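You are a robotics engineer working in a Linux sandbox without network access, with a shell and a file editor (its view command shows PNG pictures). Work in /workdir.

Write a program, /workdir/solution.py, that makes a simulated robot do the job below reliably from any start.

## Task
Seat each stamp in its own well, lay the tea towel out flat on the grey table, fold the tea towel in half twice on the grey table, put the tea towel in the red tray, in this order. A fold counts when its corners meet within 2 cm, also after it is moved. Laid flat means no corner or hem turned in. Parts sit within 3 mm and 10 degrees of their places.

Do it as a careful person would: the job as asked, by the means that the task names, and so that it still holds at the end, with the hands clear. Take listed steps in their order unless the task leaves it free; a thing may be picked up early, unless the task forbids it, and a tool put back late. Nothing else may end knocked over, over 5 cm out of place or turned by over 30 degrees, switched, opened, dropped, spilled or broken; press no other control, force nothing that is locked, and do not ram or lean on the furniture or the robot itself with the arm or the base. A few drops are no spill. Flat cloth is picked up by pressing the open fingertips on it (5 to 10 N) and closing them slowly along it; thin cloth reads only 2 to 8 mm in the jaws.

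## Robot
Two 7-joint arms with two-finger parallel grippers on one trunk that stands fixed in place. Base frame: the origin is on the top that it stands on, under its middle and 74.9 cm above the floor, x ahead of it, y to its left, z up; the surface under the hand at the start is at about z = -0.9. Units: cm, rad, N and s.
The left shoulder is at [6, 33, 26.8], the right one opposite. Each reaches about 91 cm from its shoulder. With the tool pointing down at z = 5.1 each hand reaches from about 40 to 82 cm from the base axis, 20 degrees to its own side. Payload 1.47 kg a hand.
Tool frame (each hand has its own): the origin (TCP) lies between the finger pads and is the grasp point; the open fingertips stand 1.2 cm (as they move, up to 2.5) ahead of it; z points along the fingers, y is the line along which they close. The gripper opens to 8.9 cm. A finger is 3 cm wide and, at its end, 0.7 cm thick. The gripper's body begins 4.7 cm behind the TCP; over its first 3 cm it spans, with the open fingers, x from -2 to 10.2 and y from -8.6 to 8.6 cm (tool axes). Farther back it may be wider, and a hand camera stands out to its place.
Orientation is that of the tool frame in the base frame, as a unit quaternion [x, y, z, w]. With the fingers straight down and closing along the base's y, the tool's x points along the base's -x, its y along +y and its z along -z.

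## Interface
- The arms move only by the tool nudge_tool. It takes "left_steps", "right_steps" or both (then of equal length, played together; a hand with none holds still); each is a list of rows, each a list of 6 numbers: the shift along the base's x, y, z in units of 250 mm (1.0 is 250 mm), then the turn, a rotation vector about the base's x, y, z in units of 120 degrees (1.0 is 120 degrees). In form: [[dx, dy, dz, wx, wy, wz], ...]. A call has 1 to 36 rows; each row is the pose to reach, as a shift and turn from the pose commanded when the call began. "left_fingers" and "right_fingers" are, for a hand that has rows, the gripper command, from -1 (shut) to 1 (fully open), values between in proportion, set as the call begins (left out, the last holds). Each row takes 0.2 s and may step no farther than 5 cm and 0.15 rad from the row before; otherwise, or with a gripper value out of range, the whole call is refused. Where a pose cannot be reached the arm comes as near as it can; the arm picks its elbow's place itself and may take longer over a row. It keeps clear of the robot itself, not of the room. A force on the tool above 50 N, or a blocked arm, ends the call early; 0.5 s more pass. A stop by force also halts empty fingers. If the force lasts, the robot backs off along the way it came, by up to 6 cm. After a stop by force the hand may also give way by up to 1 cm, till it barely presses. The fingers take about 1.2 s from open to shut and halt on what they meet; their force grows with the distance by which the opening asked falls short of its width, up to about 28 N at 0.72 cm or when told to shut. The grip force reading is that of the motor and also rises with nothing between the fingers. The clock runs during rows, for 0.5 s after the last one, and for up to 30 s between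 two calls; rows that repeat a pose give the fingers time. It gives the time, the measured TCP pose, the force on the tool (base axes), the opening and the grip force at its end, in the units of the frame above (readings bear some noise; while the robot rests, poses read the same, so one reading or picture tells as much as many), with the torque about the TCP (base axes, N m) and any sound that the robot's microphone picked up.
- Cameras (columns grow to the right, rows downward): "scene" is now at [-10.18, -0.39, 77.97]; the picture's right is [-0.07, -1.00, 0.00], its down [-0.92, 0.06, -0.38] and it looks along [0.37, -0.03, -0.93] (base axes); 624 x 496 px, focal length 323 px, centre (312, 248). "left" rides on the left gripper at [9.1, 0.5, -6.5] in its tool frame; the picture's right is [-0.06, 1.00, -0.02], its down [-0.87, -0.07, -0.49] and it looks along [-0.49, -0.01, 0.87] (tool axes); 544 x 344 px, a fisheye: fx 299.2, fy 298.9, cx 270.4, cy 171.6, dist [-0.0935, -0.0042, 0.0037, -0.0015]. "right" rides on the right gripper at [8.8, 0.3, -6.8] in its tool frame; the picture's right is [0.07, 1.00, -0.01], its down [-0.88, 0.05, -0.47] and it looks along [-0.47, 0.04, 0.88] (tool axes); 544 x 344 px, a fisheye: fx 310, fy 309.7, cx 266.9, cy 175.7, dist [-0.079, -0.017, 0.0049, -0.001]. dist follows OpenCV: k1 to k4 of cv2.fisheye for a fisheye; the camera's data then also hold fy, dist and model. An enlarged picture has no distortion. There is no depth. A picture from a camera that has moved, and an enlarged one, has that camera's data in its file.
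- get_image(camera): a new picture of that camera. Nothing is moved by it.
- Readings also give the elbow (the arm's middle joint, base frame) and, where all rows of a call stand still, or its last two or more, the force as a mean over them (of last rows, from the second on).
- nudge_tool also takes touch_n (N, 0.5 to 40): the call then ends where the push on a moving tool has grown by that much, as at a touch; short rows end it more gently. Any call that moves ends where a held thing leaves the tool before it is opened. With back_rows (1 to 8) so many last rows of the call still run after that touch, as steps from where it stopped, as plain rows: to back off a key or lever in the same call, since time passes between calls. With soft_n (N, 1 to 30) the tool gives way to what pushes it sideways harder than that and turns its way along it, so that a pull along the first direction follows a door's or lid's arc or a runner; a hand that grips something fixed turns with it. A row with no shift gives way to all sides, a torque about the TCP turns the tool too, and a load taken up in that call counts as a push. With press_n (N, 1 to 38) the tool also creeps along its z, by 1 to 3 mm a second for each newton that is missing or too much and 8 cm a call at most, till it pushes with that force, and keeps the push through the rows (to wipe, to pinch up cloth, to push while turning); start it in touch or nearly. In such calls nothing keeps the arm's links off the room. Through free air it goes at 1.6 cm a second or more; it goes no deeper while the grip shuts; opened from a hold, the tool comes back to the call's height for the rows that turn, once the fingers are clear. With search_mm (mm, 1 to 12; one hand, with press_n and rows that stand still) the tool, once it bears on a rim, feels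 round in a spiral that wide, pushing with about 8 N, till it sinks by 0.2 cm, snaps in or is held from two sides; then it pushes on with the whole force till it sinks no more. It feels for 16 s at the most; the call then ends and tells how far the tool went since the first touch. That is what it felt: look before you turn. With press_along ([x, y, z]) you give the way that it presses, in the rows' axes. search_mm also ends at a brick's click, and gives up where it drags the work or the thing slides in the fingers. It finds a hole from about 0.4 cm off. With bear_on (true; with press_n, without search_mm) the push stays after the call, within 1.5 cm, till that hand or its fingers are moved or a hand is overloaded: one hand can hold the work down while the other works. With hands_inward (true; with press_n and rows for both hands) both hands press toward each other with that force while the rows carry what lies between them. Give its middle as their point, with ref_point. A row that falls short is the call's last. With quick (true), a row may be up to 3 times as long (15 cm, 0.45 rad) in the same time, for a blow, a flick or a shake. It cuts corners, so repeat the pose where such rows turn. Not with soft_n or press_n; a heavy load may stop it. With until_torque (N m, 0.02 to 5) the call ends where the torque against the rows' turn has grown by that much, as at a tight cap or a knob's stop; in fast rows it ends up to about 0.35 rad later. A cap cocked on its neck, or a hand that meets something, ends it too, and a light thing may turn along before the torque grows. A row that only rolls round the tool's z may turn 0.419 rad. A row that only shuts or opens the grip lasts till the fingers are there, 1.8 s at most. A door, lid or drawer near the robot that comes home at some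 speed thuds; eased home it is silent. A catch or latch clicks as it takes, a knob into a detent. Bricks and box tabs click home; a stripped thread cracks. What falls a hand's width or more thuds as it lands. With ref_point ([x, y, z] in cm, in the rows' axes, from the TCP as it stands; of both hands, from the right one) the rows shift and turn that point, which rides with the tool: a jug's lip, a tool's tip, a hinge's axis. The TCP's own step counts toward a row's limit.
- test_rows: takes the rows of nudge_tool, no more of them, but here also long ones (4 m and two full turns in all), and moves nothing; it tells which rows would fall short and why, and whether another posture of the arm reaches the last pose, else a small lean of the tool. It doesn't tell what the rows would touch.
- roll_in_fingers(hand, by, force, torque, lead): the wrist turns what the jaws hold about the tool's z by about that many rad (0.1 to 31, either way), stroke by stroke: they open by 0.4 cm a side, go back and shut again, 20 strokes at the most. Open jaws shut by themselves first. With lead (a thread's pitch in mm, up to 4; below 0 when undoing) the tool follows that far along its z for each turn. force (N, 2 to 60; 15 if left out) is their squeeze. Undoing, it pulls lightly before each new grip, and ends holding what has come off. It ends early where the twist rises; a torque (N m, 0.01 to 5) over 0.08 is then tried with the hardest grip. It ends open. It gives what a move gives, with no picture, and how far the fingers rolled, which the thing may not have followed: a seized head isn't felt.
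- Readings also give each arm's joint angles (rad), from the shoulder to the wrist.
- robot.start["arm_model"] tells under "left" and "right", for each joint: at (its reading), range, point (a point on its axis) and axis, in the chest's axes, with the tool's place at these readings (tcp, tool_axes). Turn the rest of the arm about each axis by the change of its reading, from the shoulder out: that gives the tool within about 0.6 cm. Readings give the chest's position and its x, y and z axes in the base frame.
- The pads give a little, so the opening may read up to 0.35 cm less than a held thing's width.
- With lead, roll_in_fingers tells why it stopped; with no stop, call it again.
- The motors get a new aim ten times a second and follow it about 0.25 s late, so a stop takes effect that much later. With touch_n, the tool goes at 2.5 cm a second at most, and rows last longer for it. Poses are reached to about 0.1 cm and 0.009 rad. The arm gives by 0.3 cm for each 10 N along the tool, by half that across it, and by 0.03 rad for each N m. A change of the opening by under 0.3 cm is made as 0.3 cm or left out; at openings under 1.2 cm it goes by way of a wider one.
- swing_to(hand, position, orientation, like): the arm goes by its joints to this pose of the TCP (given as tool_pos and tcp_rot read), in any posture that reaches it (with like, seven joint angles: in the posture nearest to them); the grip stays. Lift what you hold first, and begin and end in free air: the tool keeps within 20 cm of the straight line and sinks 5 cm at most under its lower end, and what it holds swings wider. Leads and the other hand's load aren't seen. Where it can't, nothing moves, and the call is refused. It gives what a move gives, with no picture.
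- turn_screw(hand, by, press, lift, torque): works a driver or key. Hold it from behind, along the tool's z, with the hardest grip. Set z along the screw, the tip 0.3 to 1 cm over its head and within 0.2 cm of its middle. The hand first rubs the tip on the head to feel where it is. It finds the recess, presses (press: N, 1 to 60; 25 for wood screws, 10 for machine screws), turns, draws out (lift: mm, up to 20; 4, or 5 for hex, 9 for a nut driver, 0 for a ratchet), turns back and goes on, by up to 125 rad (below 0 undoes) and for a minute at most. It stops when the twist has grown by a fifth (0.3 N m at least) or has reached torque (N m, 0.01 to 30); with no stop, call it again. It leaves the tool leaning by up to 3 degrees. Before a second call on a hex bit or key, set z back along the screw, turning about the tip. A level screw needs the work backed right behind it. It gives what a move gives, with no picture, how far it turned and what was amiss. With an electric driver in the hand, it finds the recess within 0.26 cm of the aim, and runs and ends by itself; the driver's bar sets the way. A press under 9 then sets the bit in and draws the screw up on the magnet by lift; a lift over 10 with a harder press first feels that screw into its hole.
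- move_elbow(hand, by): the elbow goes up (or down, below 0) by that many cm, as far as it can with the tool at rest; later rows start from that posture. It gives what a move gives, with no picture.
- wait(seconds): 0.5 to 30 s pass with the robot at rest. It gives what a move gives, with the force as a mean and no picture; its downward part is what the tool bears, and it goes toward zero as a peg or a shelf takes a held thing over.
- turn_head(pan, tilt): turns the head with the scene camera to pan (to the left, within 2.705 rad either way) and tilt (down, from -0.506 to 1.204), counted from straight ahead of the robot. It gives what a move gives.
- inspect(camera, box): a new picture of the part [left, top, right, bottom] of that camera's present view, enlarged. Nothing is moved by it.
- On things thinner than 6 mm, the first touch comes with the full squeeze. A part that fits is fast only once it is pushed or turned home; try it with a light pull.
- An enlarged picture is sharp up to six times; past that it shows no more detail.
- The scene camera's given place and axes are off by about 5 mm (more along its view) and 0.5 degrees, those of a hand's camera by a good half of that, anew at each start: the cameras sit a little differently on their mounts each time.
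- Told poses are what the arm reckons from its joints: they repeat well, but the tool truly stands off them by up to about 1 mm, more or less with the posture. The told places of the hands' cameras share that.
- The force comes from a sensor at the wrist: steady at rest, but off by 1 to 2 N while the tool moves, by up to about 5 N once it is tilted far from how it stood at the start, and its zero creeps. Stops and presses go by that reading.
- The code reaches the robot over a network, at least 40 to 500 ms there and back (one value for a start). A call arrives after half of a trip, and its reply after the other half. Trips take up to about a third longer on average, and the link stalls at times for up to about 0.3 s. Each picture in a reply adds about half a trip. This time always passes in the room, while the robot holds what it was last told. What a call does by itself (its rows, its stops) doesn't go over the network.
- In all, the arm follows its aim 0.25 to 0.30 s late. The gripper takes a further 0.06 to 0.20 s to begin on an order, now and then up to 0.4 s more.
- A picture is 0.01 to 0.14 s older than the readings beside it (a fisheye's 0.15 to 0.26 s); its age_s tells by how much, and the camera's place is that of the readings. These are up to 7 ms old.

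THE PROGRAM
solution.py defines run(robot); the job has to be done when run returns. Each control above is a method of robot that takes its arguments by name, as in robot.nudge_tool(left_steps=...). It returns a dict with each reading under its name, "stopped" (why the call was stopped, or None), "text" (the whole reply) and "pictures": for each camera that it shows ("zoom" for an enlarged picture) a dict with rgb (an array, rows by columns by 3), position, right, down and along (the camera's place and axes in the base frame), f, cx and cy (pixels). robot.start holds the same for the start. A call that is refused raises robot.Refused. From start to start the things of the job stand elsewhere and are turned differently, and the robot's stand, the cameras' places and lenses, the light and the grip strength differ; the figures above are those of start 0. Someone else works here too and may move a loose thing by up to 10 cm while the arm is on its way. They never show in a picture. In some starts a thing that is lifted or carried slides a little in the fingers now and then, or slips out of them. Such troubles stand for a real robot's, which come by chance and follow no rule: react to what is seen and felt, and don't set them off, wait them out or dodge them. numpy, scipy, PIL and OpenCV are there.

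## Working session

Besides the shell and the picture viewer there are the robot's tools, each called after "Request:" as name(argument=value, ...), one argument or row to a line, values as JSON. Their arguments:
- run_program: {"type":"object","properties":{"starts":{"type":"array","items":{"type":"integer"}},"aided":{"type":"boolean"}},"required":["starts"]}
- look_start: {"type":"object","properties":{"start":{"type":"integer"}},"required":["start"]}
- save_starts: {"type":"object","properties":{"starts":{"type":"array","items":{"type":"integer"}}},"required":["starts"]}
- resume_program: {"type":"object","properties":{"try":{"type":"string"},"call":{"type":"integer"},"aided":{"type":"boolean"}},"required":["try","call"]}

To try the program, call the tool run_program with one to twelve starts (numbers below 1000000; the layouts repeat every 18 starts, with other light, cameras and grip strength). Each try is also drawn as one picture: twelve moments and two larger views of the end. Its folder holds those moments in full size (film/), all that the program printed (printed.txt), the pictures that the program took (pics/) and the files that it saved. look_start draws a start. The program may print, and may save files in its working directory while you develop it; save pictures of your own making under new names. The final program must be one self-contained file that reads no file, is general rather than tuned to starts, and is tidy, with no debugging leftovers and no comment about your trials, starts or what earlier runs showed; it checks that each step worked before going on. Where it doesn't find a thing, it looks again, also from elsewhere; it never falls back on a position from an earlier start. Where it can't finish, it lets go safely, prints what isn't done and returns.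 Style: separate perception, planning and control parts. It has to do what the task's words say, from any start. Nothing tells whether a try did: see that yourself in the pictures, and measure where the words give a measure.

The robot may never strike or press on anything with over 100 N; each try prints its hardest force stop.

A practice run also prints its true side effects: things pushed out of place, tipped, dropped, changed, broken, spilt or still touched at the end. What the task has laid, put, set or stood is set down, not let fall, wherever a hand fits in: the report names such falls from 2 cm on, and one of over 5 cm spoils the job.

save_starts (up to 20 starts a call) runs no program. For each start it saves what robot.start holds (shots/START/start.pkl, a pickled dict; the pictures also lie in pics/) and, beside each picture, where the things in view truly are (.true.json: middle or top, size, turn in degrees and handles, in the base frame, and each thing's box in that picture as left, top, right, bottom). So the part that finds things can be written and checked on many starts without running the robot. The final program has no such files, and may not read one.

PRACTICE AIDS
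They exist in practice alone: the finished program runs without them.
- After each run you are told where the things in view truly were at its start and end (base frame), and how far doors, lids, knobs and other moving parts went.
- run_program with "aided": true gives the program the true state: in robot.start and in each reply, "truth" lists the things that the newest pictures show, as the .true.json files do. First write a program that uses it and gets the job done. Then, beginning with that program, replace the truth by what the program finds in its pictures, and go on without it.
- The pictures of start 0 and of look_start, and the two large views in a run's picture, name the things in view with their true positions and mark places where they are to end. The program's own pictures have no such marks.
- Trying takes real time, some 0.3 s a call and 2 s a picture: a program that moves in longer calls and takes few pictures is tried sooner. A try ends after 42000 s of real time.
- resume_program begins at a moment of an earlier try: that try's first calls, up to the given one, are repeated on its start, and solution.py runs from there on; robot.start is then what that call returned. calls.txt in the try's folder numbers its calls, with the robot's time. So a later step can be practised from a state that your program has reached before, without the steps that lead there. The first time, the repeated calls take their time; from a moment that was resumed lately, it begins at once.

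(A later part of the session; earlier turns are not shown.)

View /workdir/out/m.png

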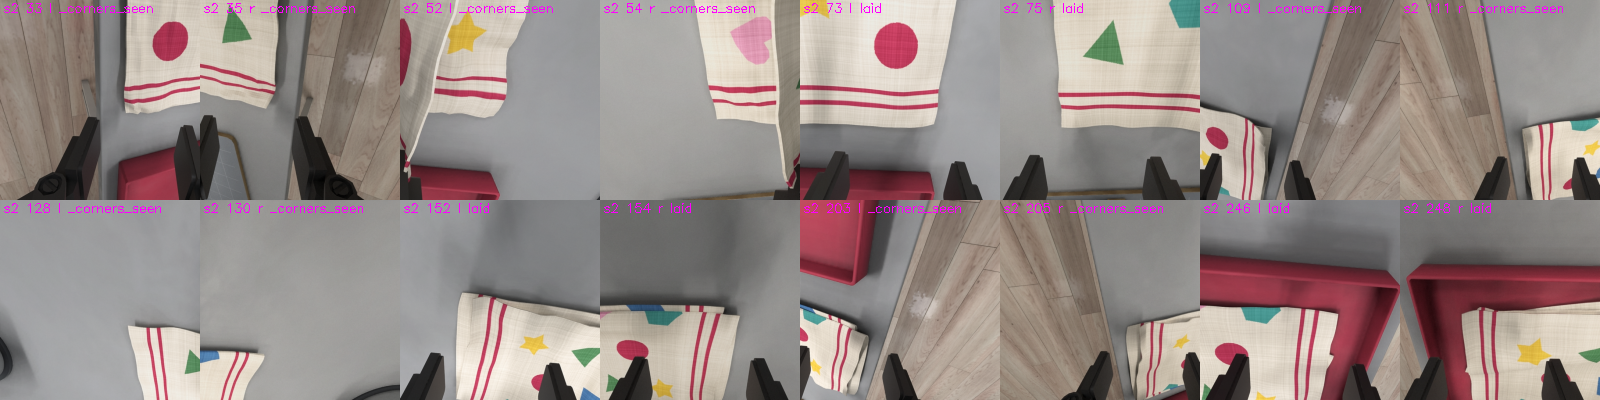

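```bash
cd /workdir && wc -l src/*.py && cat src/i_towel.py
```

```text
  325 src/a_base.py
  260 src/b_see.py
  228 src/c_stamps.py
  167 src/d_towel.py
   75 src/f_plan.py
  117 src/g_plan.py
  219 src/h_job.py
  504 src/i_towel.py
   49 src/z_run.py
 1944 total
# ======================================================================================
# The job: the tray and the towel
# ======================================================================================

PINCH_OPENING = 4.5
FINGER_WIDTH = 3.0
EDGE_GAP = 1.4        # between the table's edge and a hem that is to be scooped up


class Tray:
    """Slides the tray out of the towel's way and home again, with the left hand."""

    HAND = "left"

    def __init__(self, bench):
        self.bench, self.arms = bench, bench.arms
        self.home = None
        self.load = None      # the outline of what was last seen in it

    def find(self):
        """Its outline, as the hand's camera sees it."""
        self.bench.park()
        rough = find_tray(self.bench.cameras.plan("scene", self.bench.over((42, 30), 0), np.array([27, 34]), 0.2))
        for target in ([rough.centre] if rough else []) + [(42, 36), (42, 20)]:
            target = self.bench.over(target, 0)
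            self.arms.move({self.HAND: viewpoint(self.HAND, target, 46, 0.36)}, opening=FULL_OPENING)
            plan = self.bench.cameras.plan(self.HAND, target, np.array([24, 30]), 0.15)
            box = find_tray(plan)
            if box:
                box = box.lengthwise(0.0)
                self.load = load_of(box, Plan(plan.view, self.bench.over(box.centre, 1.5), 20, 0.1, plan.grey, False))
                return box
        raise Setback("the tray was not found")

    def make_room(self, up_to):
        """Slide it to the left along the table's far edge, so that its right wall stands at that y."""
        table, box = self.bench.table, self.find()
        self.home = self.home or box
        y = min(up_to, table.point(0.5, 1)[1] - 4 - box.size[1]) + box.size[1] / 2
        return self._slide(box, np.array([table.edge(1).x_at(y) - 2 - box.size[0] / 2, y]), table.yaw)

    def present(self):
        """Slide it to where both hands reach into it."""
        return self._slide(self.find(), np.array([41.0, 24.0]), self.bench.table.yaw)

    def put_back(self):
        if self.home:
            self._slide(self.find(), self.home.centre, self.home.yaw)

    def _slide(self, box, centre, yaw):
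        """Take the tray by the middle of its right wall and slide it. Gives where it then stands."""
        arms, hand, over, grip = self.arms, self.HAND, self.bench.over, (0, -0.98)
        for _ in range(4):
            way = [box._replace(centre=box.centre + share * (centre - box.centre), yaw=box.yaw + share * (yaw - box.yaw))
                   for share in (0.25, 0.5, 0.75, 1.0)]
            if norm(way[-1].corners() - box.corners()).max() < 2:
                return box
            with suppress(Setback):
                arms.move({hand: [Pose(over(box.point(*grip), z), box.yaw) for z in (12, 6.2)]}, opening=2.8)
                if not arms.shift([hand], -2.1 * UP, step=0.5, touch_n=5):
                    arms.stay([hand], 0)
                    arms.move({hand: [Pose(over(stop.point(*grip), 4.1), stop.yaw) for stop in way]}, step=2)
            arms.stay([hand], 2.5)
            arms.shift([hand], 10 * UP)
            box = self.find()
        raise Setback("the tray does not slide")


class Towel:
    """Ways to see and to handle the towel, in a lane between the board and the tray."""

    def __init__(self, bench, tray):
        self.bench, self.arms, self.cameras, self.over, self.tray = bench, bench.arms, bench.cameras, bench.over, tray
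        self.lane = max(bench.board.corners()[:, 1].max() + TOWEL_LENGTH / 2 + 3.5, 0.0)
        self.edge = bench.table.edge(1).x_at(self.lane)
        self.released = np.array([self.edge, self.lane])      # where the fingers last let go of it

    def spot(self, back, left=0.0):
        """The point so far back from the table's far edge, and to the left of the lane's middle."""
        table = self.bench.table
        return (table.edge(1).x_at(self.lane), self.lane) + turned((-back, left + 20 * table.yaw), table.yaw)

    def clear_lane(self):
        return self.tray.make_room(self.lane + TOWEL_LENGTH / 2 + 6.5)

    def outline(self, plan, margin=1.0):
        allowed = (self.bench.table.depth(plan.xy) > margin) & (self.bench.board.depth(plan.xy) < 0.5)
        mask = towel_mask(plan, allowed & ~plan.grown(tray_mask(plan), 0.45))
        if plan.area(mask) < 8:
            raise Setback("the towel is not in sight")
        return plan.outline(mask)

    def look(self, camera="scene"):
        plan = self.cameras.plan(camera, self.over((37, self.lane + 2), 0), np.array([29, 33]), 0.125)
        outline = self.outline(plan)
        return outline, find_corners(plan, outline)

    def measure(self):
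        """See the flat or folded towel and the table's edge from above, with the camera that was calibrated."""
        self.bench.park()
        above = viewpoint("right", self.over(self.spot(19), 0), 48, 0.36, 0.0, (0.36, 0))
        self.arms.move({"right": above}, opening=FULL_OPENING)
        plan = self.cameras.plan("right", self.over(self.spot(21), 0.3), np.array([27, 28]), 0.1)
        self.bench.table = with_edge_of(self.bench.table, find_table(plan))
        return fit_sheet(self.outline(plan, 0.2))

    def pair(self, middle, height, span, across=np.pi / 2, yaws=(0.0, 0.0), lean=(0.0, 0.0)):
        """Poses for both hands; across is the heading from the right to the left one, and yaws count from it."""
        return {hand: Pose(self.over(middle + SIDE[hand] * span / 2 * direction(across), height), across + yaw, lean)
                for hand, yaw in zip(HANDS, yaws)}

    def through(self, *pairs, **options):
        return self.arms.move({hand: [pair[hand] for pair in pairs] for hand in HANDS}, **options)

    def holds(self, hand):
        return hand in self.arms.gripping and self.arms.opening(hand) > 0.04

    def check(self, hands=HANDS):
        if not all(self.holds(hand) for hand in hands):
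            raise Setback("the towel is not in the fingers")

    def carry(self, *pairs, step=3.0):
        self.through(*pairs, step=step)
        self.check()

    def press_on(self, hands, force):
        for _ in range(6):
            self.arms.stay(hands, rows=4, press_n=force)
            if all(self.arms.force(hand)[2] > 0.4 * force for hand in hands):
                return
        raise Setback("the fingers do not reach the towel")

    def pinch(self, hands):
        """Press the open fingertips on the cloth, close them along it and lift. Tells whether it is held."""
        self.arms.stay(hands, rows=3, press_n=10)
        self.arms.stay(hands, 1.25, press_n=10)
        self.arms.stay(hands, 0.5)
        return self.shut_and_lift(hands)

    def shut_and_lift(self, hands):
        arms = self.arms
        with suppress(Setback):
            arms.shift(hands, 0.3 * UP, opening=0)
            arms.stay(hands, 0, rows=2)
            arms.shift(hands, 1.5 * UP, step=1)
        return all(self.holds(hand) for hand in hands)

    def unpinch(self, hands):
        """Open the fingers while they press, which draws the pinched ridge flat again."""
        self.released = np.mean([self.arms.position(hand)[:2] for hand in hands], 0)
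        self.arms.stay(hands, rows=2, press_n=5)
        self.arms.stay(hands, 3.0, press_n=5)
        self.arms.stay(hands, 6.0, rows=2, press_n=5)

    def set_down(self, hand):
        """Lay what the hand holds down in the lane."""
        place = np.clip(self.arms.position(hand)[:2], (22, self.lane - 17), (self.edge - 8, self.lane + 20))
        with suppress(Setback):
            self.arms.go(hand, self.over(place, 4.0), step=3)
            self.unpinch([hand])
        self.arms.stay([hand], 6.0)
        self.arms.shift([hand], 10 * UP, step=3)

    def let_go(self):
        """Put down whatever is held and park the hands."""
        for hand in sorted(HANDS, key=self.holds):
            with suppress(Setback):
                if self.holds(hand):
                    self.set_down(hand)
                else:
                    self.arms.stay([hand], 3.0)
                    self.arms.shift([hand], max(0.0, 14 - self.arms.position(hand)[2]) * UP)
                self.bench.park([hand])


class Spreading(Towel):
    """Lays the towel out flat: by the two corners of a long hem it is drawn over the table's edge."""

    def run(self, earlier_tries):
        self.clear_lane()
        self.bench.park()
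        self._take_long_hem(earlier_tries)
        self._lay_down()
        return self._smooth()

    def _abreast(self, x, height, span, yaws=(0.0, 0.0), lean=0.0, aside=0.0):
        """The hands on either side of the lane, in line with the table's edge."""
        return self.pair(self.spot(self.edge - x, aside), height, span, np.pi / 2 + self.bench.table.yaw,
                         np.subtract(yaws, np.pi / 2), (lean, 0.0))

    def _take_long_hem(self, earlier_tries):
        """Get hold of one corner, and fan the towel out so that its neighbour on a long hem comes free."""
        first = first_corner(*self.look(), self.released)
        hand, other, side = first.hand, OTHER[first.hand], SIDE[first.hand]
        if side * (first.tip[1] - self.lane) < -14:
            self.bench.park([other], 48)
        self._take(hand, first)
        tail = self._hang_out(hand) if earlier_tries or not first.true else self._turn_heap(hand)
        if not first.true:
            raise Setback("no corner was free")
        end = loose_end(self.look()[0], tail)
        twist = np.pi if end.outward[0] > -0.3 else 0.0
        self._take(other, end, twist)
        self._fan_out(hand, np.array([-0.63, np.pi / 2 - twist])[::side] * side)
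        second = partner(self.look()[1], hand, self.arms.position(hand))
        if second is None:
            raise Setback("no long hem was found")
        self._take(other, second)

    def _take(self, hand, corner, twist=0.0):
        """Look at the corner from close by and pinch it."""
        def pose(height):
            place, yaw = corner_grip(corner)
            return Pose(self.over(place, height), yaw + twist)

        for _ in range(3):
            self.arms.move({hand: pose(13)}, opening=PINCH_OPENING)
            plan = self.cameras.plan(hand, self.over(corner.tip, 0.1), 10, 0.08)
            corner = seen_again(corner, plan, self.outline(plan))
            if corner is None:
                raise Setback("the corner has moved")
            self.arms.move({hand: pose(3.1)}, step=3)
            if self.pinch([hand]):
                return
        raise Setback("the towel cannot be pinched")

    def _turn_heap(self, hand):
        """Drag the held corner round to the hand's own side. Gives the direction in which the far end lies."""
        side = SIDE[hand]
        self.arms.move({hand: [Pose(self.over((21, self.lane + 10 * side), 7), 0.4 * side),
                               Pose(self.over((31, self.lane + 23 * side), 9), -0.1 * side)]}, step=3)
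        self.check([hand])
        return 1.0, -0.2 * side

    def _hang_out(self, hand):
        """Let the towel hang and trail it along the lane. Gives the direction in which the far end lies."""
        side = SIDE[hand]
        self.arms.move({hand: [Pose(self.over(self.arms.position(hand), 12)), Pose(self.over((30, self.lane), 38)),
                               Pose(self.over((18, self.lane - 4 * side), 55), -1.7 * side)]}, step=4)
        self.arms.stay([hand], rows=3)
        self.check([hand])
        self.arms.go(hand, self.over((58, self.lane + 14 * side), 22), -1.7 * side, step=3)
        self.check([hand])
        return -1.0, -0.4 * side

    def _fan_out(self, hand, yaws):
        """Stretch the towel between the hands and drag it broadside on; then only that hand holds on."""
        def hold(x, height, lean=0.0):
            return self._abreast(x, height, span, yaws, lean, 2 + 3 * SIDE[hand])

        span, other = self._stretch(36, 32, yaws, 47, -0.2) - 1.5, OTHER[hand]
        self.carry(hold(26, 32, -0.4), step=2)
        self.arms.stay(HANDS, rows=3)
        self.carry(hold(33, 23, -0.3), hold(self.edge - 5, 9), step=2.5)
        self.arms.go(other, self.over(self.arms.position(other), 4.5))
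        self.arms.stay([other], 6.0)
        self.arms.shift([other], 10 * UP, step=3)
        self.bench.park([other])

    def _stretch(self, x, height, yaws, most, lean=0.0):
        """Raise both hands, swing them round to the sides of the lane and draw the towel taut. Gives their span."""
        self.arms.move({hand: Pose(self.over(self.arms.position(hand), 16)) for hand in HANDS}, step=3.5)
        span = max(self.arms.span(), 24)
        self.carry(self._abreast(x, height, span, yaws, lean), step=3.5)
        self.through(self._abreast(x, height, max(most, span), yaws, lean), step=0.3, touch_n=2.5)
        self.check()
        return self.arms.span()

    def _lay_down(self):
        def hold(x, height, lean=0.0):
            return self._abreast(x, height, span, lean=lean)

        span = self._stretch(48, 37, (0.0, 0.0), TOWEL_LENGTH + 1) - 0.7
        if not TOWEL_LENGTH - 12 < span < TOWEL_LENGTH - 0.5:
            raise Setback("this is not a long hem")
        end = self.edge - TOWEL_WIDTH - 2
        self.carry(hold(self.edge + 3, 36, 0.3), hold(self.edge + 3, 19, 0.3), step=2)
        self.carry(hold(self.edge - 12, 10), hold(end - 1.5, 6), hold(end + 0.5, 3.2), step=2.2)
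        self.unpinch(HANDS)
        self.arms.shift(HANDS, np.array([-1.5, 0, 0]), step=0.5, press_n=4)
        self.arms.shift(HANDS, 6 * UP, step=3)

    def _smooth(self):
        """Stroke the wrinkles out, pull the towel square, and see that nothing is turned in."""
        sheet = self.measure()
        for attempt in range(6):
            if sheet.lacking.max() > 11 or sheet.gaps.max() > 4:
                raise Setback("the towel did not open")
            strokes = (hem_strokes(sheet) if attempt < 3 else []) or squaring_strokes(sheet)
            if not strokes:
                break
            for left, right, by in strokes:
                self._pull(sheet.inside(left), sheet.inside(right), by)
            sheet = self.measure()
        for _ in range(2):
            if sheet.gaps.max() > 0.85:
                for corner in np.flatnonzero(sheet.gaps > 0.85):
                    self._iron(sheet, corner)
                sheet = self.measure()
        if not lies_flat(sheet):
            raise Setback("a corner or a hem is turned in")
        return sheet

    def _pull(self, left, right, by):
        """Press the fingertips on two points of the towel and slide them apart."""
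        arms, points, aside = self.arms, dict(zip(HANDS, (left, right))), self._abreast(38, 14, 44)
        near, far = sorted(HANDS, key=lambda hand: points[hand][0])
        yaws = {near: 1.3 * SIDE[near] * (abs(left[1] - right[1]) < 20), far: 0.0}
        self.through(aside, opening=1.5)
        for hand in (near, far):
            arms.go(hand, self.over(points[hand], 7), yaws[hand])
        arms.move({hand: Pose(self.over(points[hand], 3.0), yaws[hand]) for hand in HANDS}, step=3)
        arms.stay(HANDS, rows=2, press_n=4)
        arms.move({hand: arms.shifted(hand, at(SIDE[hand] * by * unit(left - right), 0)) for hand in HANDS},
                  step=0.4, press_n=4)
        for hand in (far, near):
            arms.move({hand: [arms.shifted(hand, 5 * UP), aside[hand]]})

    def _iron(self, sheet, corner):
        """Spread the pressing fingers over a corner, to flatten a ridge or a tip that stands up."""
        hand, yaw = HANDS[corner // 2], self.bench.table.yaw + np.pi / 4 * (1 if corner % 2 else -1)
        self.through(self._abreast(38, 14, 44), opening=1.25)
        self.arms.move({hand: [Pose(self.over(sheet.inside(corner, 1.7), z), yaw) for z in (7, 3.0)]}, step=3.5)
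        self.unpinch([hand])
        self.arms.shift([hand], 6 * UP)


class Folding(Towel):
    """Folds the towel and carries it. All its layers are taken at once, by scooping them up at the table's edge."""

    def first_fold(self, flat):
        return self._crease(HALVED, FLAT.scoop, self._fold(FLAT, flat, 2.2, HANDS))

    def second_fold(self, half):
        return self._crease(QUARTERED, HALVED.scoop, self._fold(HALVED, half, 2.5, ["left"]))

    def put_in_tray(self, packet):
        """Turn the folded towel round, take it by its open end and lay it into the tray."""
        arms, scoop = self.arms, QUARTERED.scoop
        self.bench.park()
        self._slide(QUARTERED, packet.rolled(2))
        tray = self.tray.present()
        self._take_far_edge(QUARTERED, self.measure())
        span = norm(self._tips("left") - self._tips("right"))
        arms.move({hand: scoop.way(hand, self._tips(hand), self.bench.table.yaw, PEELING) for hand in HANDS}, step=2)
        feet = {hand: self.over(tray.point(1, 0) + turned((-6.2, SIDE[hand] * span / 2), tray.yaw), TRAY_FLOOR) for hand in HANDS}
        for stops in (LAYING[:1], LAYING[1:]):
            arms.move({hand: scoop.way(hand, feet[hand], tray.yaw, stops) for hand in HANDS}, step=1.5)
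            arms.stay(HANDS, rows=3)
            self.check()
        self._release(scoop, tray.yaw, -1, LAYING[-1][2])
        self._load()

    def take_from_tray(self):
        """Bring a towel that landed badly in the tray back onto the table."""
        self.tray.find()
        if self.tray.load:
            self.arms.move({"left": [Pose(self.over(self.tray.load.centre, z), 0.0) for z in (14, 4.4)]}, 3, PINCH_OPENING)
            self.press_on(["left"], 6)
            if self.pinch(["left"]):
                self.arms.move({"left": [Pose(self.over(point, 42)) for point in (self.tray.load.centre, self.spot(22))]}, 3)
            self.let_go()

    def _load(self):
        self.tray.find()
        load = self.tray.load
        if load is None or np.abs(load.size - QUARTERED.size - 0.7).max() > 2.8:
            raise Setback("the towel does not lie folded in the tray")
        return load

    @staticmethod
    def _in_shape(stage, sheet):
        sheet = stage.facing(sheet)
        if sheet is None:
            raise Setback("the towel's corners do not meet")
        return sheet

    def _tips(self, hand):
        return self.arms.position(hand) + tip_ahead(self.arms.opening(hand)) * self.arms.axes(hand)[:, 2]

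    def _goal(self, stage):
        """Where the middle of the towel's far edge has to lie."""
        return self.spot(EDGE_GAP, 0 if stage is FLAT else -self.lane)

    def _fold(self, stage, sheet, short, guides):
        """Lay the far hem onto the near one, in line with the corners that the guiding hands see.

        The fingertips stop short of the near hem by the length of cloth that they hold.
        """
        def swing(corners, part):
            aside = np.mean([turned(corners[hand] - starts[hand], -yaw)[1] for hand in guides])
            feet = {hand: starts[hand] + turned((turned(corners[hand] - starts[hand], -yaw)[0] + short, aside), yaw)
                    for hand in HANDS}
            self.arms.move({hand: scoop.folding_arc(hand, self.over(starts[hand], height), self.over(feet[hand], height), yaw)[part]
                            for hand in HANDS}, step=2)
            self.check()

        sheet, scoop = self._take_far_edge(stage, sheet)
        yaw, height = self.bench.table.yaw, 0.5 + 1.7 * stage.height
        starts, near = {hand: self._tips(hand)[:2] for hand in HANDS}, dict(zip(HANDS, sheet.corners[1:3]))
        swing(near, slice(8))
        swing(self._corners_seen(stage, near, -1) or near, slice(8, None))
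        self._lay_lip(scoop, yaw, self._release(scoop, yaw, 1))
        return self.measure()

    def _crease(self, stage, scoop, sheet):
        """Press both ends of the new fold flat."""
        self._in_shape(stage, sheet)
        self.bench.park()
        self.arms.move({hand: [scoop.pose(hand, self.over(sheet.inside(corner, 1.3), z), sheet.yaw) for z in (7, stage.height + 0.3)]
                        for hand, corner in zip(HANDS, (0, 3))}, 3, 1.25)
        self.press_on(HANDS, 6)
        self.arms.shift(HANDS, 6 * UP, step=3)
        return self._in_shape(stage, self.measure())

    def _take_far_edge(self, stage, sheet):
        """Bring the towel to the table's edge and scoop it up there. Gives where it then lies, and the scoop."""
        for _ in range(5):
            sheet, edge, yaw = self._in_shape(stage, sheet), self.bench.table.edge(1), self.bench.table.yaw
            far = dict(zip(HANDS, sheet.corners[[0, 3]]))
            self.bench.park()
            if max(abs(edge.distance(far[hand]) - EDGE_GAP) for hand in HANDS) > 0.6 or norm(sheet.point(1, 0) - self._goal(stage)) > 3:
                self._slide(stage, sheet)
            else:
                scoop = stage.scoop.within_reach({hand: self.over(self._inset(hand, far[hand]) - EDGE_GAP * edge.normal, 0)
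                                                  for hand in HANDS}, yaw)
                self._astride(scoop, far, 6)
                far = self._corners_seen(stage, far, 1)
                if far:
                    self._astride(scoop, far, stage.height + 0.2)
                    self._scoop(scoop)
                    drawn = edge.distance(sheet.point(1, 0)) + scoop.lip
                    return sheet._replace(corners=sheet.corners - drawn * edge.normal), scoop
            sheet = self.measure()
        raise Setback("the towel does not come to the table's edge")

    def _corners_seen(self, stage, expected, end):
        """The far (1) or near (-1) corners as the hands' cameras see them, or None if they are not where expected."""
        seen = {}
        with suppress(Setback):
            for hand in HANDS:
                plan = self.cameras.plan(hand, self.over(expected[hand], 0.7 * stage.height), 8, 0.06)
                seen[hand] = corner_near(self.outline(plan, 0.2), expected[hand],
                                         turned(np.diag((end, SIDE[hand])), self.bench.table.yaw))
        return seen if all(seen.get(hand) is not None for hand in HANDS) else None

    def _slide(self, stage, sheet):
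        """Press the spread fingertips on the towel and move it as a whole, until its far edge lies along the table's."""
        def route(hand, shares, z):
            return [Pose(at(middle + share * shift + turned(points[hand] - middle, share * turn), z), sheet.yaw + share * turn)
                    for share in shares]

        arms, opening, middle = self.arms, 7.0, sheet.point(0, 0)
        points = {hand: sheet.point(*place) for hand, place in stage.presses.items()}
        turn = wrap(self.bench.table.yaw - sheet.yaw - 0.8) + 0.8
        shift = self._goal(stage) - turned(sheet.point(1, 0) - middle, turn) - middle
        arms.move({hand: route(hand, [0], self.bench.z + 10) for hand in points}, opening=opening)
        arms.move({hand: route(hand, [0], self.bench.z + tip_ahead(opening) + 0.9) for hand in points}, step=3)
        self.press_on(points, 4)
        shares = np.linspace(0, 1, 2 + int(abs(turn) / 0.12))[1:]
        arms.move({hand: route(hand, shares, arms.position(hand)[2]) for hand in points}, step=1.5, press_n=4)
        arms.shift(points, 6 * UP, step=3)

    def _inset(self, hand, corner):
        return corner + turned((0, -SIDE[hand] * FINGER_WIDTH / 2), self.bench.table.yaw)

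    def _astride(self, scoop, corners, height):
        self.arms.move({hand: scoop.astride(hand, self.over(self._inset(hand, corners[hand]), height), self.bench.table.yaw)
                        for hand in HANDS}, 3, scoop.opening)

    def _scoop(self, scoop):
        """The near finger draws the hem over the table's edge, and the far one turns it up between the pads."""
        arms, edge = self.arms, self.bench.table.edge(1)
        self.press_on(HANDS, 5)
        for width in (scoop.opening, 3.5, 2.2, 1.25):
            inside = 0.1 + width / 2 * np.sin(scoop.lean) ** 2
            arms.move({hand: arms.shifted(hand, at((inside - edge.distance(self._tips(hand))) * edge.normal, 0))
                       for hand in HANDS}, 0.4, width, press_n=5)
        self.shut_and_lift(HANDS)
        self.check()

    def _release(self, scoop, yaw, inward, lean=0.0):
        """Open wide enough for the upturned hem to fall flat. inward is 1 if the towel lies ahead, or else -1."""
        feet = {hand: self._tips(hand) for hand in HANDS}
        self.arms.stay(HANDS, 2.5)
        for up, step in ((0.3, 0.5), (4.5, 1.5)):
            self.arms.move({hand: scoop.pose(hand, feet[hand] + at(-1.2 * inward * direction(yaw), up), yaw, lean, 6.5)
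                            for hand in HANDS}, step, 6.5)
        return feet

    def _lay_lip(self, scoop, yaw, feet):
        """One finger pins the cloth while the other strokes outward."""
        def poses(forward, up, opening):
            return {hand: scoop.pose(hand, feet[hand] + at(turned((forward, 0.3 * SIDE[hand]), yaw), up), yaw, 0.08, opening)
                    for hand in HANDS}

        arms = self.arms
        arms.move(poses(3.0, 4.5, 0), 2, 1.25)
        arms.move(poses(3.0, -0.2, 0), 1.5)
        self.press_on(HANDS, 4)
        feet = {hand: at(feet[hand], self._tips(hand)[2]) for hand in HANDS}
        for opening in (3.0, 4.5, 6.0):
            arms.move(poses(3.6 - opening / 2, 0.04 * (opening - 1.25), opening), 0.4, opening, press_n=4)
        arms.shift(HANDS, 7 * UP, step=2)
```

```bash
cd /workdir && cat src/d_towel.py src/g_plan.py
```

```text
# ======================================================================================
# Perception: the towel
# ======================================================================================

TOWEL_LENGTH, TOWEL_WIDTH = 43.0, 31.0


def towel_mask(plan, allowed):
    """The cream cloth with its coloured print, told from the grey by tint and brightness."""
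    allowed = allowed & plan.seen
    cream = plan.opened(allowed & (plan.yellow > 0.04) & (plan.yellow < 0.25) & (np.abs(plan.red) < 0.1), 0.4)
    if not cream.any():
        return cream
    tint = np.hypot(np.where(plan.yellow > 0, plan.yellow, 0.4 * plan.yellow), 0.6 * plan.red)
    bright = np.log(plan.rgb.mean(-1) + 4)
    bare = plan.closed(allowed & (tint < 0.025) & (plan.light < 248), plan.cell) & ~plan.grown(cream, 2.5)

    def spread(image):
        small = cv2.resize(image.astype(np.float32), None, fx=plan.cell, fy=plan.cell, interpolation=cv2.INTER_AREA)
        return cv2.GaussianBlur(small, (0, 0), 5)

    usual = bright[bare].mean() if bare.any() else bright.max()
    ground = cv2.resize((spread(bright * bare) + 1e-4 * usual) / (spread(bare) + 1e-4), bright.shape[::-1])
    score = tint / 0.045 + np.clip((bright - ground - 0.04) / 0.12, -0.3, 0.75) + 0.5 * (plan.light > 250)
    mask = plan.closed(plan.opened(allowed & (score > 1), plan.cell), 0.25)
    return ndi.binary_fill_holes(largest(mask, cream))


class Corner(namedtuple("Corner", "tip short long score")):
    """A point of the towel's outline, the ways along its two hems, and how true a corner it is."""

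    @property
    def true(self):
        return self.score > 0.75

    @property
    def outward(self):
        return -unit(self.short + self.long)

    @property
    def hand(self):
        """The hand on whose side it lies once its long hem is the one nearest to the robot."""
        return "left" if cross(self.short, self.long) < 0 else "right"


def stripe_score(plan, tip, short, long):
    """Likeness (up to 1) to the two red stripes that run beside a short hem."""
    depth, along = np.arange(0.4, 4.4, 0.1), np.arange(0.4, 2.5, 0.3)[:, None]
    red = np.clip(plan.sample(plan.red, tip + short * along[..., None] + long * depth[:, None]), 0, 0.6)
    red, best = red - red.mean(), 0.0
    for shift in np.arange(-0.4, 0.41, 0.1):
        for scale in (0.85, 0.93, 1.0):
            for slope in (-0.2, -0.1, 0.0, 0.1, 0.2):
                x = (depth - shift - slope * (along - 0.8)) / scale
                model = np.exp(-((x - 1.95) / 0.27) ** 2) + np.exp(-((x - 3.12) / 0.27) ** 2)
                best = max(best, (model * red).mean() / model.std() / (red.std() + 0.01))
    return best


def find_corners(plan, outline):
    ahead, behind = np.roll(outline, -30, 0) - outline, np.roll(outline, 30, 0) - outline
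    angle = np.arctan2(cross(ahead, behind), (ahead * behind).sum(1)) % (2 * np.pi)
    angle = ndi.uniform_filter1d(angle, 11, mode="wrap")
    corners = []
    for i in np.flatnonzero((angle == ndi.minimum_filter1d(angle, 41, mode="wrap")) & (angle < 2.35)):
        tip, hems = outline[i], []
        for way in (1, -1):
            points = outline[(i + way * np.arange(11, 42)) % len(outline)]
            middle = points.mean(0)
            along = np.linalg.svd(points - middle)[2][0]
            hems.append((middle, along * np.sign(along @ (middle - tip))))
        sharp = meeting(*hems, tip)
        tip = sharp if norm(sharp - tip) < 2 else tip
        either = [Corner(tip, a, b, stripe_score(plan, tip, a, b)) for (_, a), (_, b) in (hems, hems[::-1])]
        corners.append(max(either, key=lambda c: c.score))
    return corners


def seen_again(corner, plan, outline):
    """The corner as a closer picture shows it, or None if the towel is no longer there."""
    near = [seen for seen in find_corners(plan, outline)
            if norm(seen.tip - corner.tip) < 3.5 and seen.outward @ corner.outward > 0.6]
    if near:
        seen = max(near, key=lambda seen: seen.score - 0.1 * norm(seen.tip - corner.tip))
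        hems = (seen.short, seen.long) if seen.hand == corner.hand else (seen.long, seen.short)
        return Corner(seen.tip, *hems, corner.score)
    nearest = outline[norm(outline - corner.tip).argmin()]
    return corner._replace(tip=nearest) if norm(nearest - corner.tip) < 2.5 else None


class Sheet(namedtuple("Sheet", "corners gaps dent")):
    """The towel lying flat or folded.

    corners are where its straightened edges meet: far left, near left, near right, far right.
    gaps tell how far the cloth stays short of each, dent how far an edge strays from its line.
    """

    def point(self, ahead, left):
        """The point at those fractions (-1 to 1) of the way from the middle to the edges."""
        weights = [(1 + ahead * a) * (1 + left * b) / 4 for a, b in ((1, 1), (-1, 1), (-1, -1), (1, -1))]
        return weights @ self.corners

    @property
    def sides(self):
        """The lengths of the left, near, right and far edge."""
        return norm(self.corners - np.roll(self.corners, -1, 0))

    @property
    def yaw(self):
        """The heading at right angles to the far edge."""
        return heading(self.corners[0] - self.corners[3]) - np.pi / 2

    def rolled(self, quarters):
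        """The same sheet, with another edge counted as the far one."""
        return Sheet(np.roll(self.corners, quarters, 0), np.roll(self.gaps, quarters), self.dent)

    def inside(self, corner, by=2.2):
        """The point so far inside both edges at that corner."""
        here = self.corners[corner]
        return here + (by + 0.5 * self.gaps[corner]) * unit(self.corners[[corner - 1, corner - 3]] - here).sum(0)

    @property
    def lacking(self):
        """By how much each edge is shorter than that of the flat towel."""
        return np.tile((TOWEL_WIDTH, TOWEL_LENGTH), 2) - self.sides

    @property
    def size(self):
        return self.sides.reshape(2, 2).mean(0)

    @property
    def skew(self):
        """By how much the diagonal from the far left corner is the longer one."""
        return norm(self.corners[0] - self.corners[2]) - norm(self.corners[1] - self.corners[3])


def fit_sheet(outline):
    corners = Box.around(outline).corners()
    for _ in range(2):
        marks = [norm(outline - corner).argmin() for corner in corners]
        lines, dent = [], 0.0
        for first, last in zip(marks, np.roll(marks, -1)):
            points = outline[(first + np.int32(np.linspace(0.1, 0.9, 100) * ((last - first) % len(outline)))) % len(outline)]
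            along, middle = cv2.fitLine(points.astype(np.float32), cv2.DIST_HUBER, 0.3, 0.01, 0.001).reshape(2, 2)
            lines.append((middle, along))
            dent = max(dent, np.abs(cross(points - middle, along)).max())
        corners = np.array([meeting(lines[i - 1], lines[i], corners[i]) for i in range(4)])
    return Sheet(corners, norm(outline - corners[:, None]).min(1), dent)


def corner_near(outline, expected, normals):
    """The corner between the edges that face those two ways, or None if there is none near expected."""
    places, corner = (outline - expected) @ normals.T, np.zeros(2)
    for axis in (0, 1, 0, 1):
        edge = (np.abs(places[:, 1 - axis] - corner[1 - axis] + 1.5) < 0.8) & (np.abs(places[:, axis]) < 2.2)
        if edge.sum() < 4:
            return None
        corner[axis] = np.percentile(places[edge, axis], 60)
    return expected + corner @ normals


def meeting(one, other, otherwise):
    """Where two lines, each a point and a direction, cross if they do so clearly."""
    (p, u), (q, v) = one, other
    return p + u * cross(q - p, v) / cross(u, v) if abs(cross(u, v)) > 0.3 else otherwise


def loose_end(outline, toward):
    """The end of the towel that lies farthest in that direction."""
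    tip = outline[(outline @ toward).argmax()]
    inward = unit(outline[norm(outline - tip) < 6].mean(0) - tip)
    return Corner(tip, turned(inward, 0.7), turned(inward, -0.7), 0.0)


def first_corner(outline, corners, tried):
    """A free corner away from the place that was tried last, or else the nearest end of the heap."""
    return max((corner for corner in corners if corner.true), default=loose_end(outline, (-1, 0)),
               key=lambda corner: min(corner.score, 0.88) + 0.003 * norm(corner.tip - tried))


def partner(corners, hand, held):
    """The free corner that shares its long hem with the one in the hand, or None."""
    fitting = [corner for corner in corners if corner.true and corner.hand != hand
               and 20 < norm(held[:2] - corner.tip) < TOWEL_LENGTH and unit(held[:2] - corner.tip) @ corner.long > 0.6]
    return max(fitting, key=lambda corner: corner.score, default=None)


def corner_grip(corner):
    """Where to pinch and with what yaw: at a true corner the fingers close along the long hem."""
    if not corner.true:
        return corner.tip - 3.3 * corner.outward, heading(-corner.outward)
    inward = turned(corner.long, SIDE[corner.hand] * np.pi / 2)
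    return corner.tip + 3.1 * corner.long + 1.7 * inward, heading(inward)


def hem_strokes(sheet):
    """For each hem that is not straight yet: the corners for the left and the right hand, and how far to pull."""
    hems = ((1, 0), (1, 2), (3, 2), (0, 3))
    return [(*hems[i], 0.5 + sheet.lacking[i] / 2) for i in np.argsort(sheet.lacking) if sheet.lacking[i] > 1.0]


def squaring_strokes(sheet):
    """The pull along the shorter diagonal, if the towel lies askew."""
    diagonal = (1, 3) if sheet.skew > 0 else (0, 2)
    return [(*diagonal, 0.4 + 0.32 * abs(sheet.skew))] if abs(sheet.skew) > 0.9 else []


def lies_flat(sheet):
    """Its edges are straight and in proportion, and the cloth fills all four corners."""
    scale = sheet.size[1] / TOWEL_LENGTH
    misfit = np.abs(sheet.sides - scale * np.tile((TOWEL_WIDTH, TOWEL_LENGTH), 2)).max()
    return 0.93 < scale < 1.1 and misfit < 1.8 and sheet.gaps.max() < 1.3 and sheet.dent < 1.5


class Scoop(namedtuple("Scoop", "lean lip splay")):
    """How the fingers take a hem at the table's edge.

    The hand leans outward, so that its far finger reaches under the hem, and lip cm of cloth come to
    stand between the pads. Hands that are close together stand back to back and splay apart.
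    """

    @property
    def opening(self):
        return (self.lip + 2.5) / np.cos(self.lean)

    def axes(self, hand, ahead, lean):
        """The fingers close along the heading ahead; leant, the far one reaches lower."""
        inward = ahead - SIDE[hand] * np.pi / 2
        return leaning(-lean * direction(ahead)) @ tool_axes(inward + np.pi * (self.splay > 0), self.splay * direction(inward))

    def pose(self, hand, tips, ahead, lean=0.0, opening=0.0):
        axes = self.axes(hand, ahead, lean)
        return exact_pose(hand, tips - tip_ahead(opening) * axes[:, 2], axes)

    def within_reach(self, tips, ahead):
        """The same scoop, leaning no more than the arms' length allows at those points."""
        for lean in np.linspace(self.lean, 0.3, 25):
            if all(arm_stretch(hand, tips[hand], self.axes(hand, ahead, lean)[:, 2]) < LONGEST_STRETCH for hand in tips):
                break
        return self._replace(lean=lean)

    def astride(self, hand, hem, ahead):
        """The pose with the near fingertip on the cloth behind that point of the hem."""
        half = self.opening / 2
        to_middle = at((half * np.cos(self.lean) - self.lip) * direction(ahead), -half * np.sin(self.lean))
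        return self.pose(hand, hem + to_middle, ahead, self.lean, self.opening)

    def folding_arc(self, hand, start, goal, ahead):
        """The way of the held hem over the fold; lower than a half circle, so that it never tugs."""
        poses = []
        for angle in np.linspace(0, np.pi, 13)[1:]:
            tips = start + (goal - start) * (1 - np.cos(angle)) / 2 + 0.36 * norm(goal - start) * np.sin(angle) * UP
            poses.append(self.pose(hand, tips, ahead, self.lean * max(0.0, 1 - angle)))
        return poses

    def way(self, hand, origin, ahead, stops):
        """Poses for stops that each tell how far ahead of origin, how far above it, and the lean."""
        return [self.pose(hand, origin + at(forward * direction(ahead), up), ahead, lean) for forward, up, lean in stops]


class Stage(namedtuple("Stage", "size slack height presses scoop")):
    """How the towel lies at the table's edge when flat, folded once or folded twice.

    size is its depth and breadth, slack by how much a poor fold may enlarge them, and height that of
    its top layer. presses tell where the hands slide it, in fractions of the half extents.
    """

    def facing(self, sheet, ahead=0.6):
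        """The sheet with the edge that is to be taken as its far one, or None if it is out of shape."""
        def fits(one):
            excess = one.sides - np.tile(self.size, 2)
            return (excess > -2.5).all() and (excess < np.tile(self.slack, 2)).all() and one.gaps.max() < 2.6

        return max(filter(fits, map(sheet.rolled, range(4))), key=lambda one: np.cos(one.yaw - ahead), default=None)


FLAT = Stage((TOWEL_WIDTH, TOWEL_LENGTH), (3, 3), 0.3, {"left": (0.85, 0.76), "right": (0.85, -0.76)}, Scoop(0.45, 2.2, 0.0))
HALVED = Stage((TOWEL_LENGTH, TOWEL_WIDTH / 2), (2.6, 1.5), 0.6, {"left": (0.78, 0), "right": (-0.78, 0)}, Scoop(0.48, 2.4, 0.12))
QUARTERED = Stage((TOWEL_LENGTH / 2, TOWEL_WIDTH / 2), (1.9, 2.4), 1.1, {"left": (0.1, 0)}, Scoop(0.52, 3.7, 0.12))

PEELING = ((-1, 5, 0.35), (-4, 11, 0.3), (-9, 16, 0.25), (-14, 20, 0.2), (-16, 25, 0.2))
LAYING = ((-18, 25, 0.3), (-18, 21, 0.3), (-16, 18, 0.3), (-10, 14, 0.3), (-5, 9, 0.3), (-1.5, 4, 0.25), (0, 1.6, 0.25))
```

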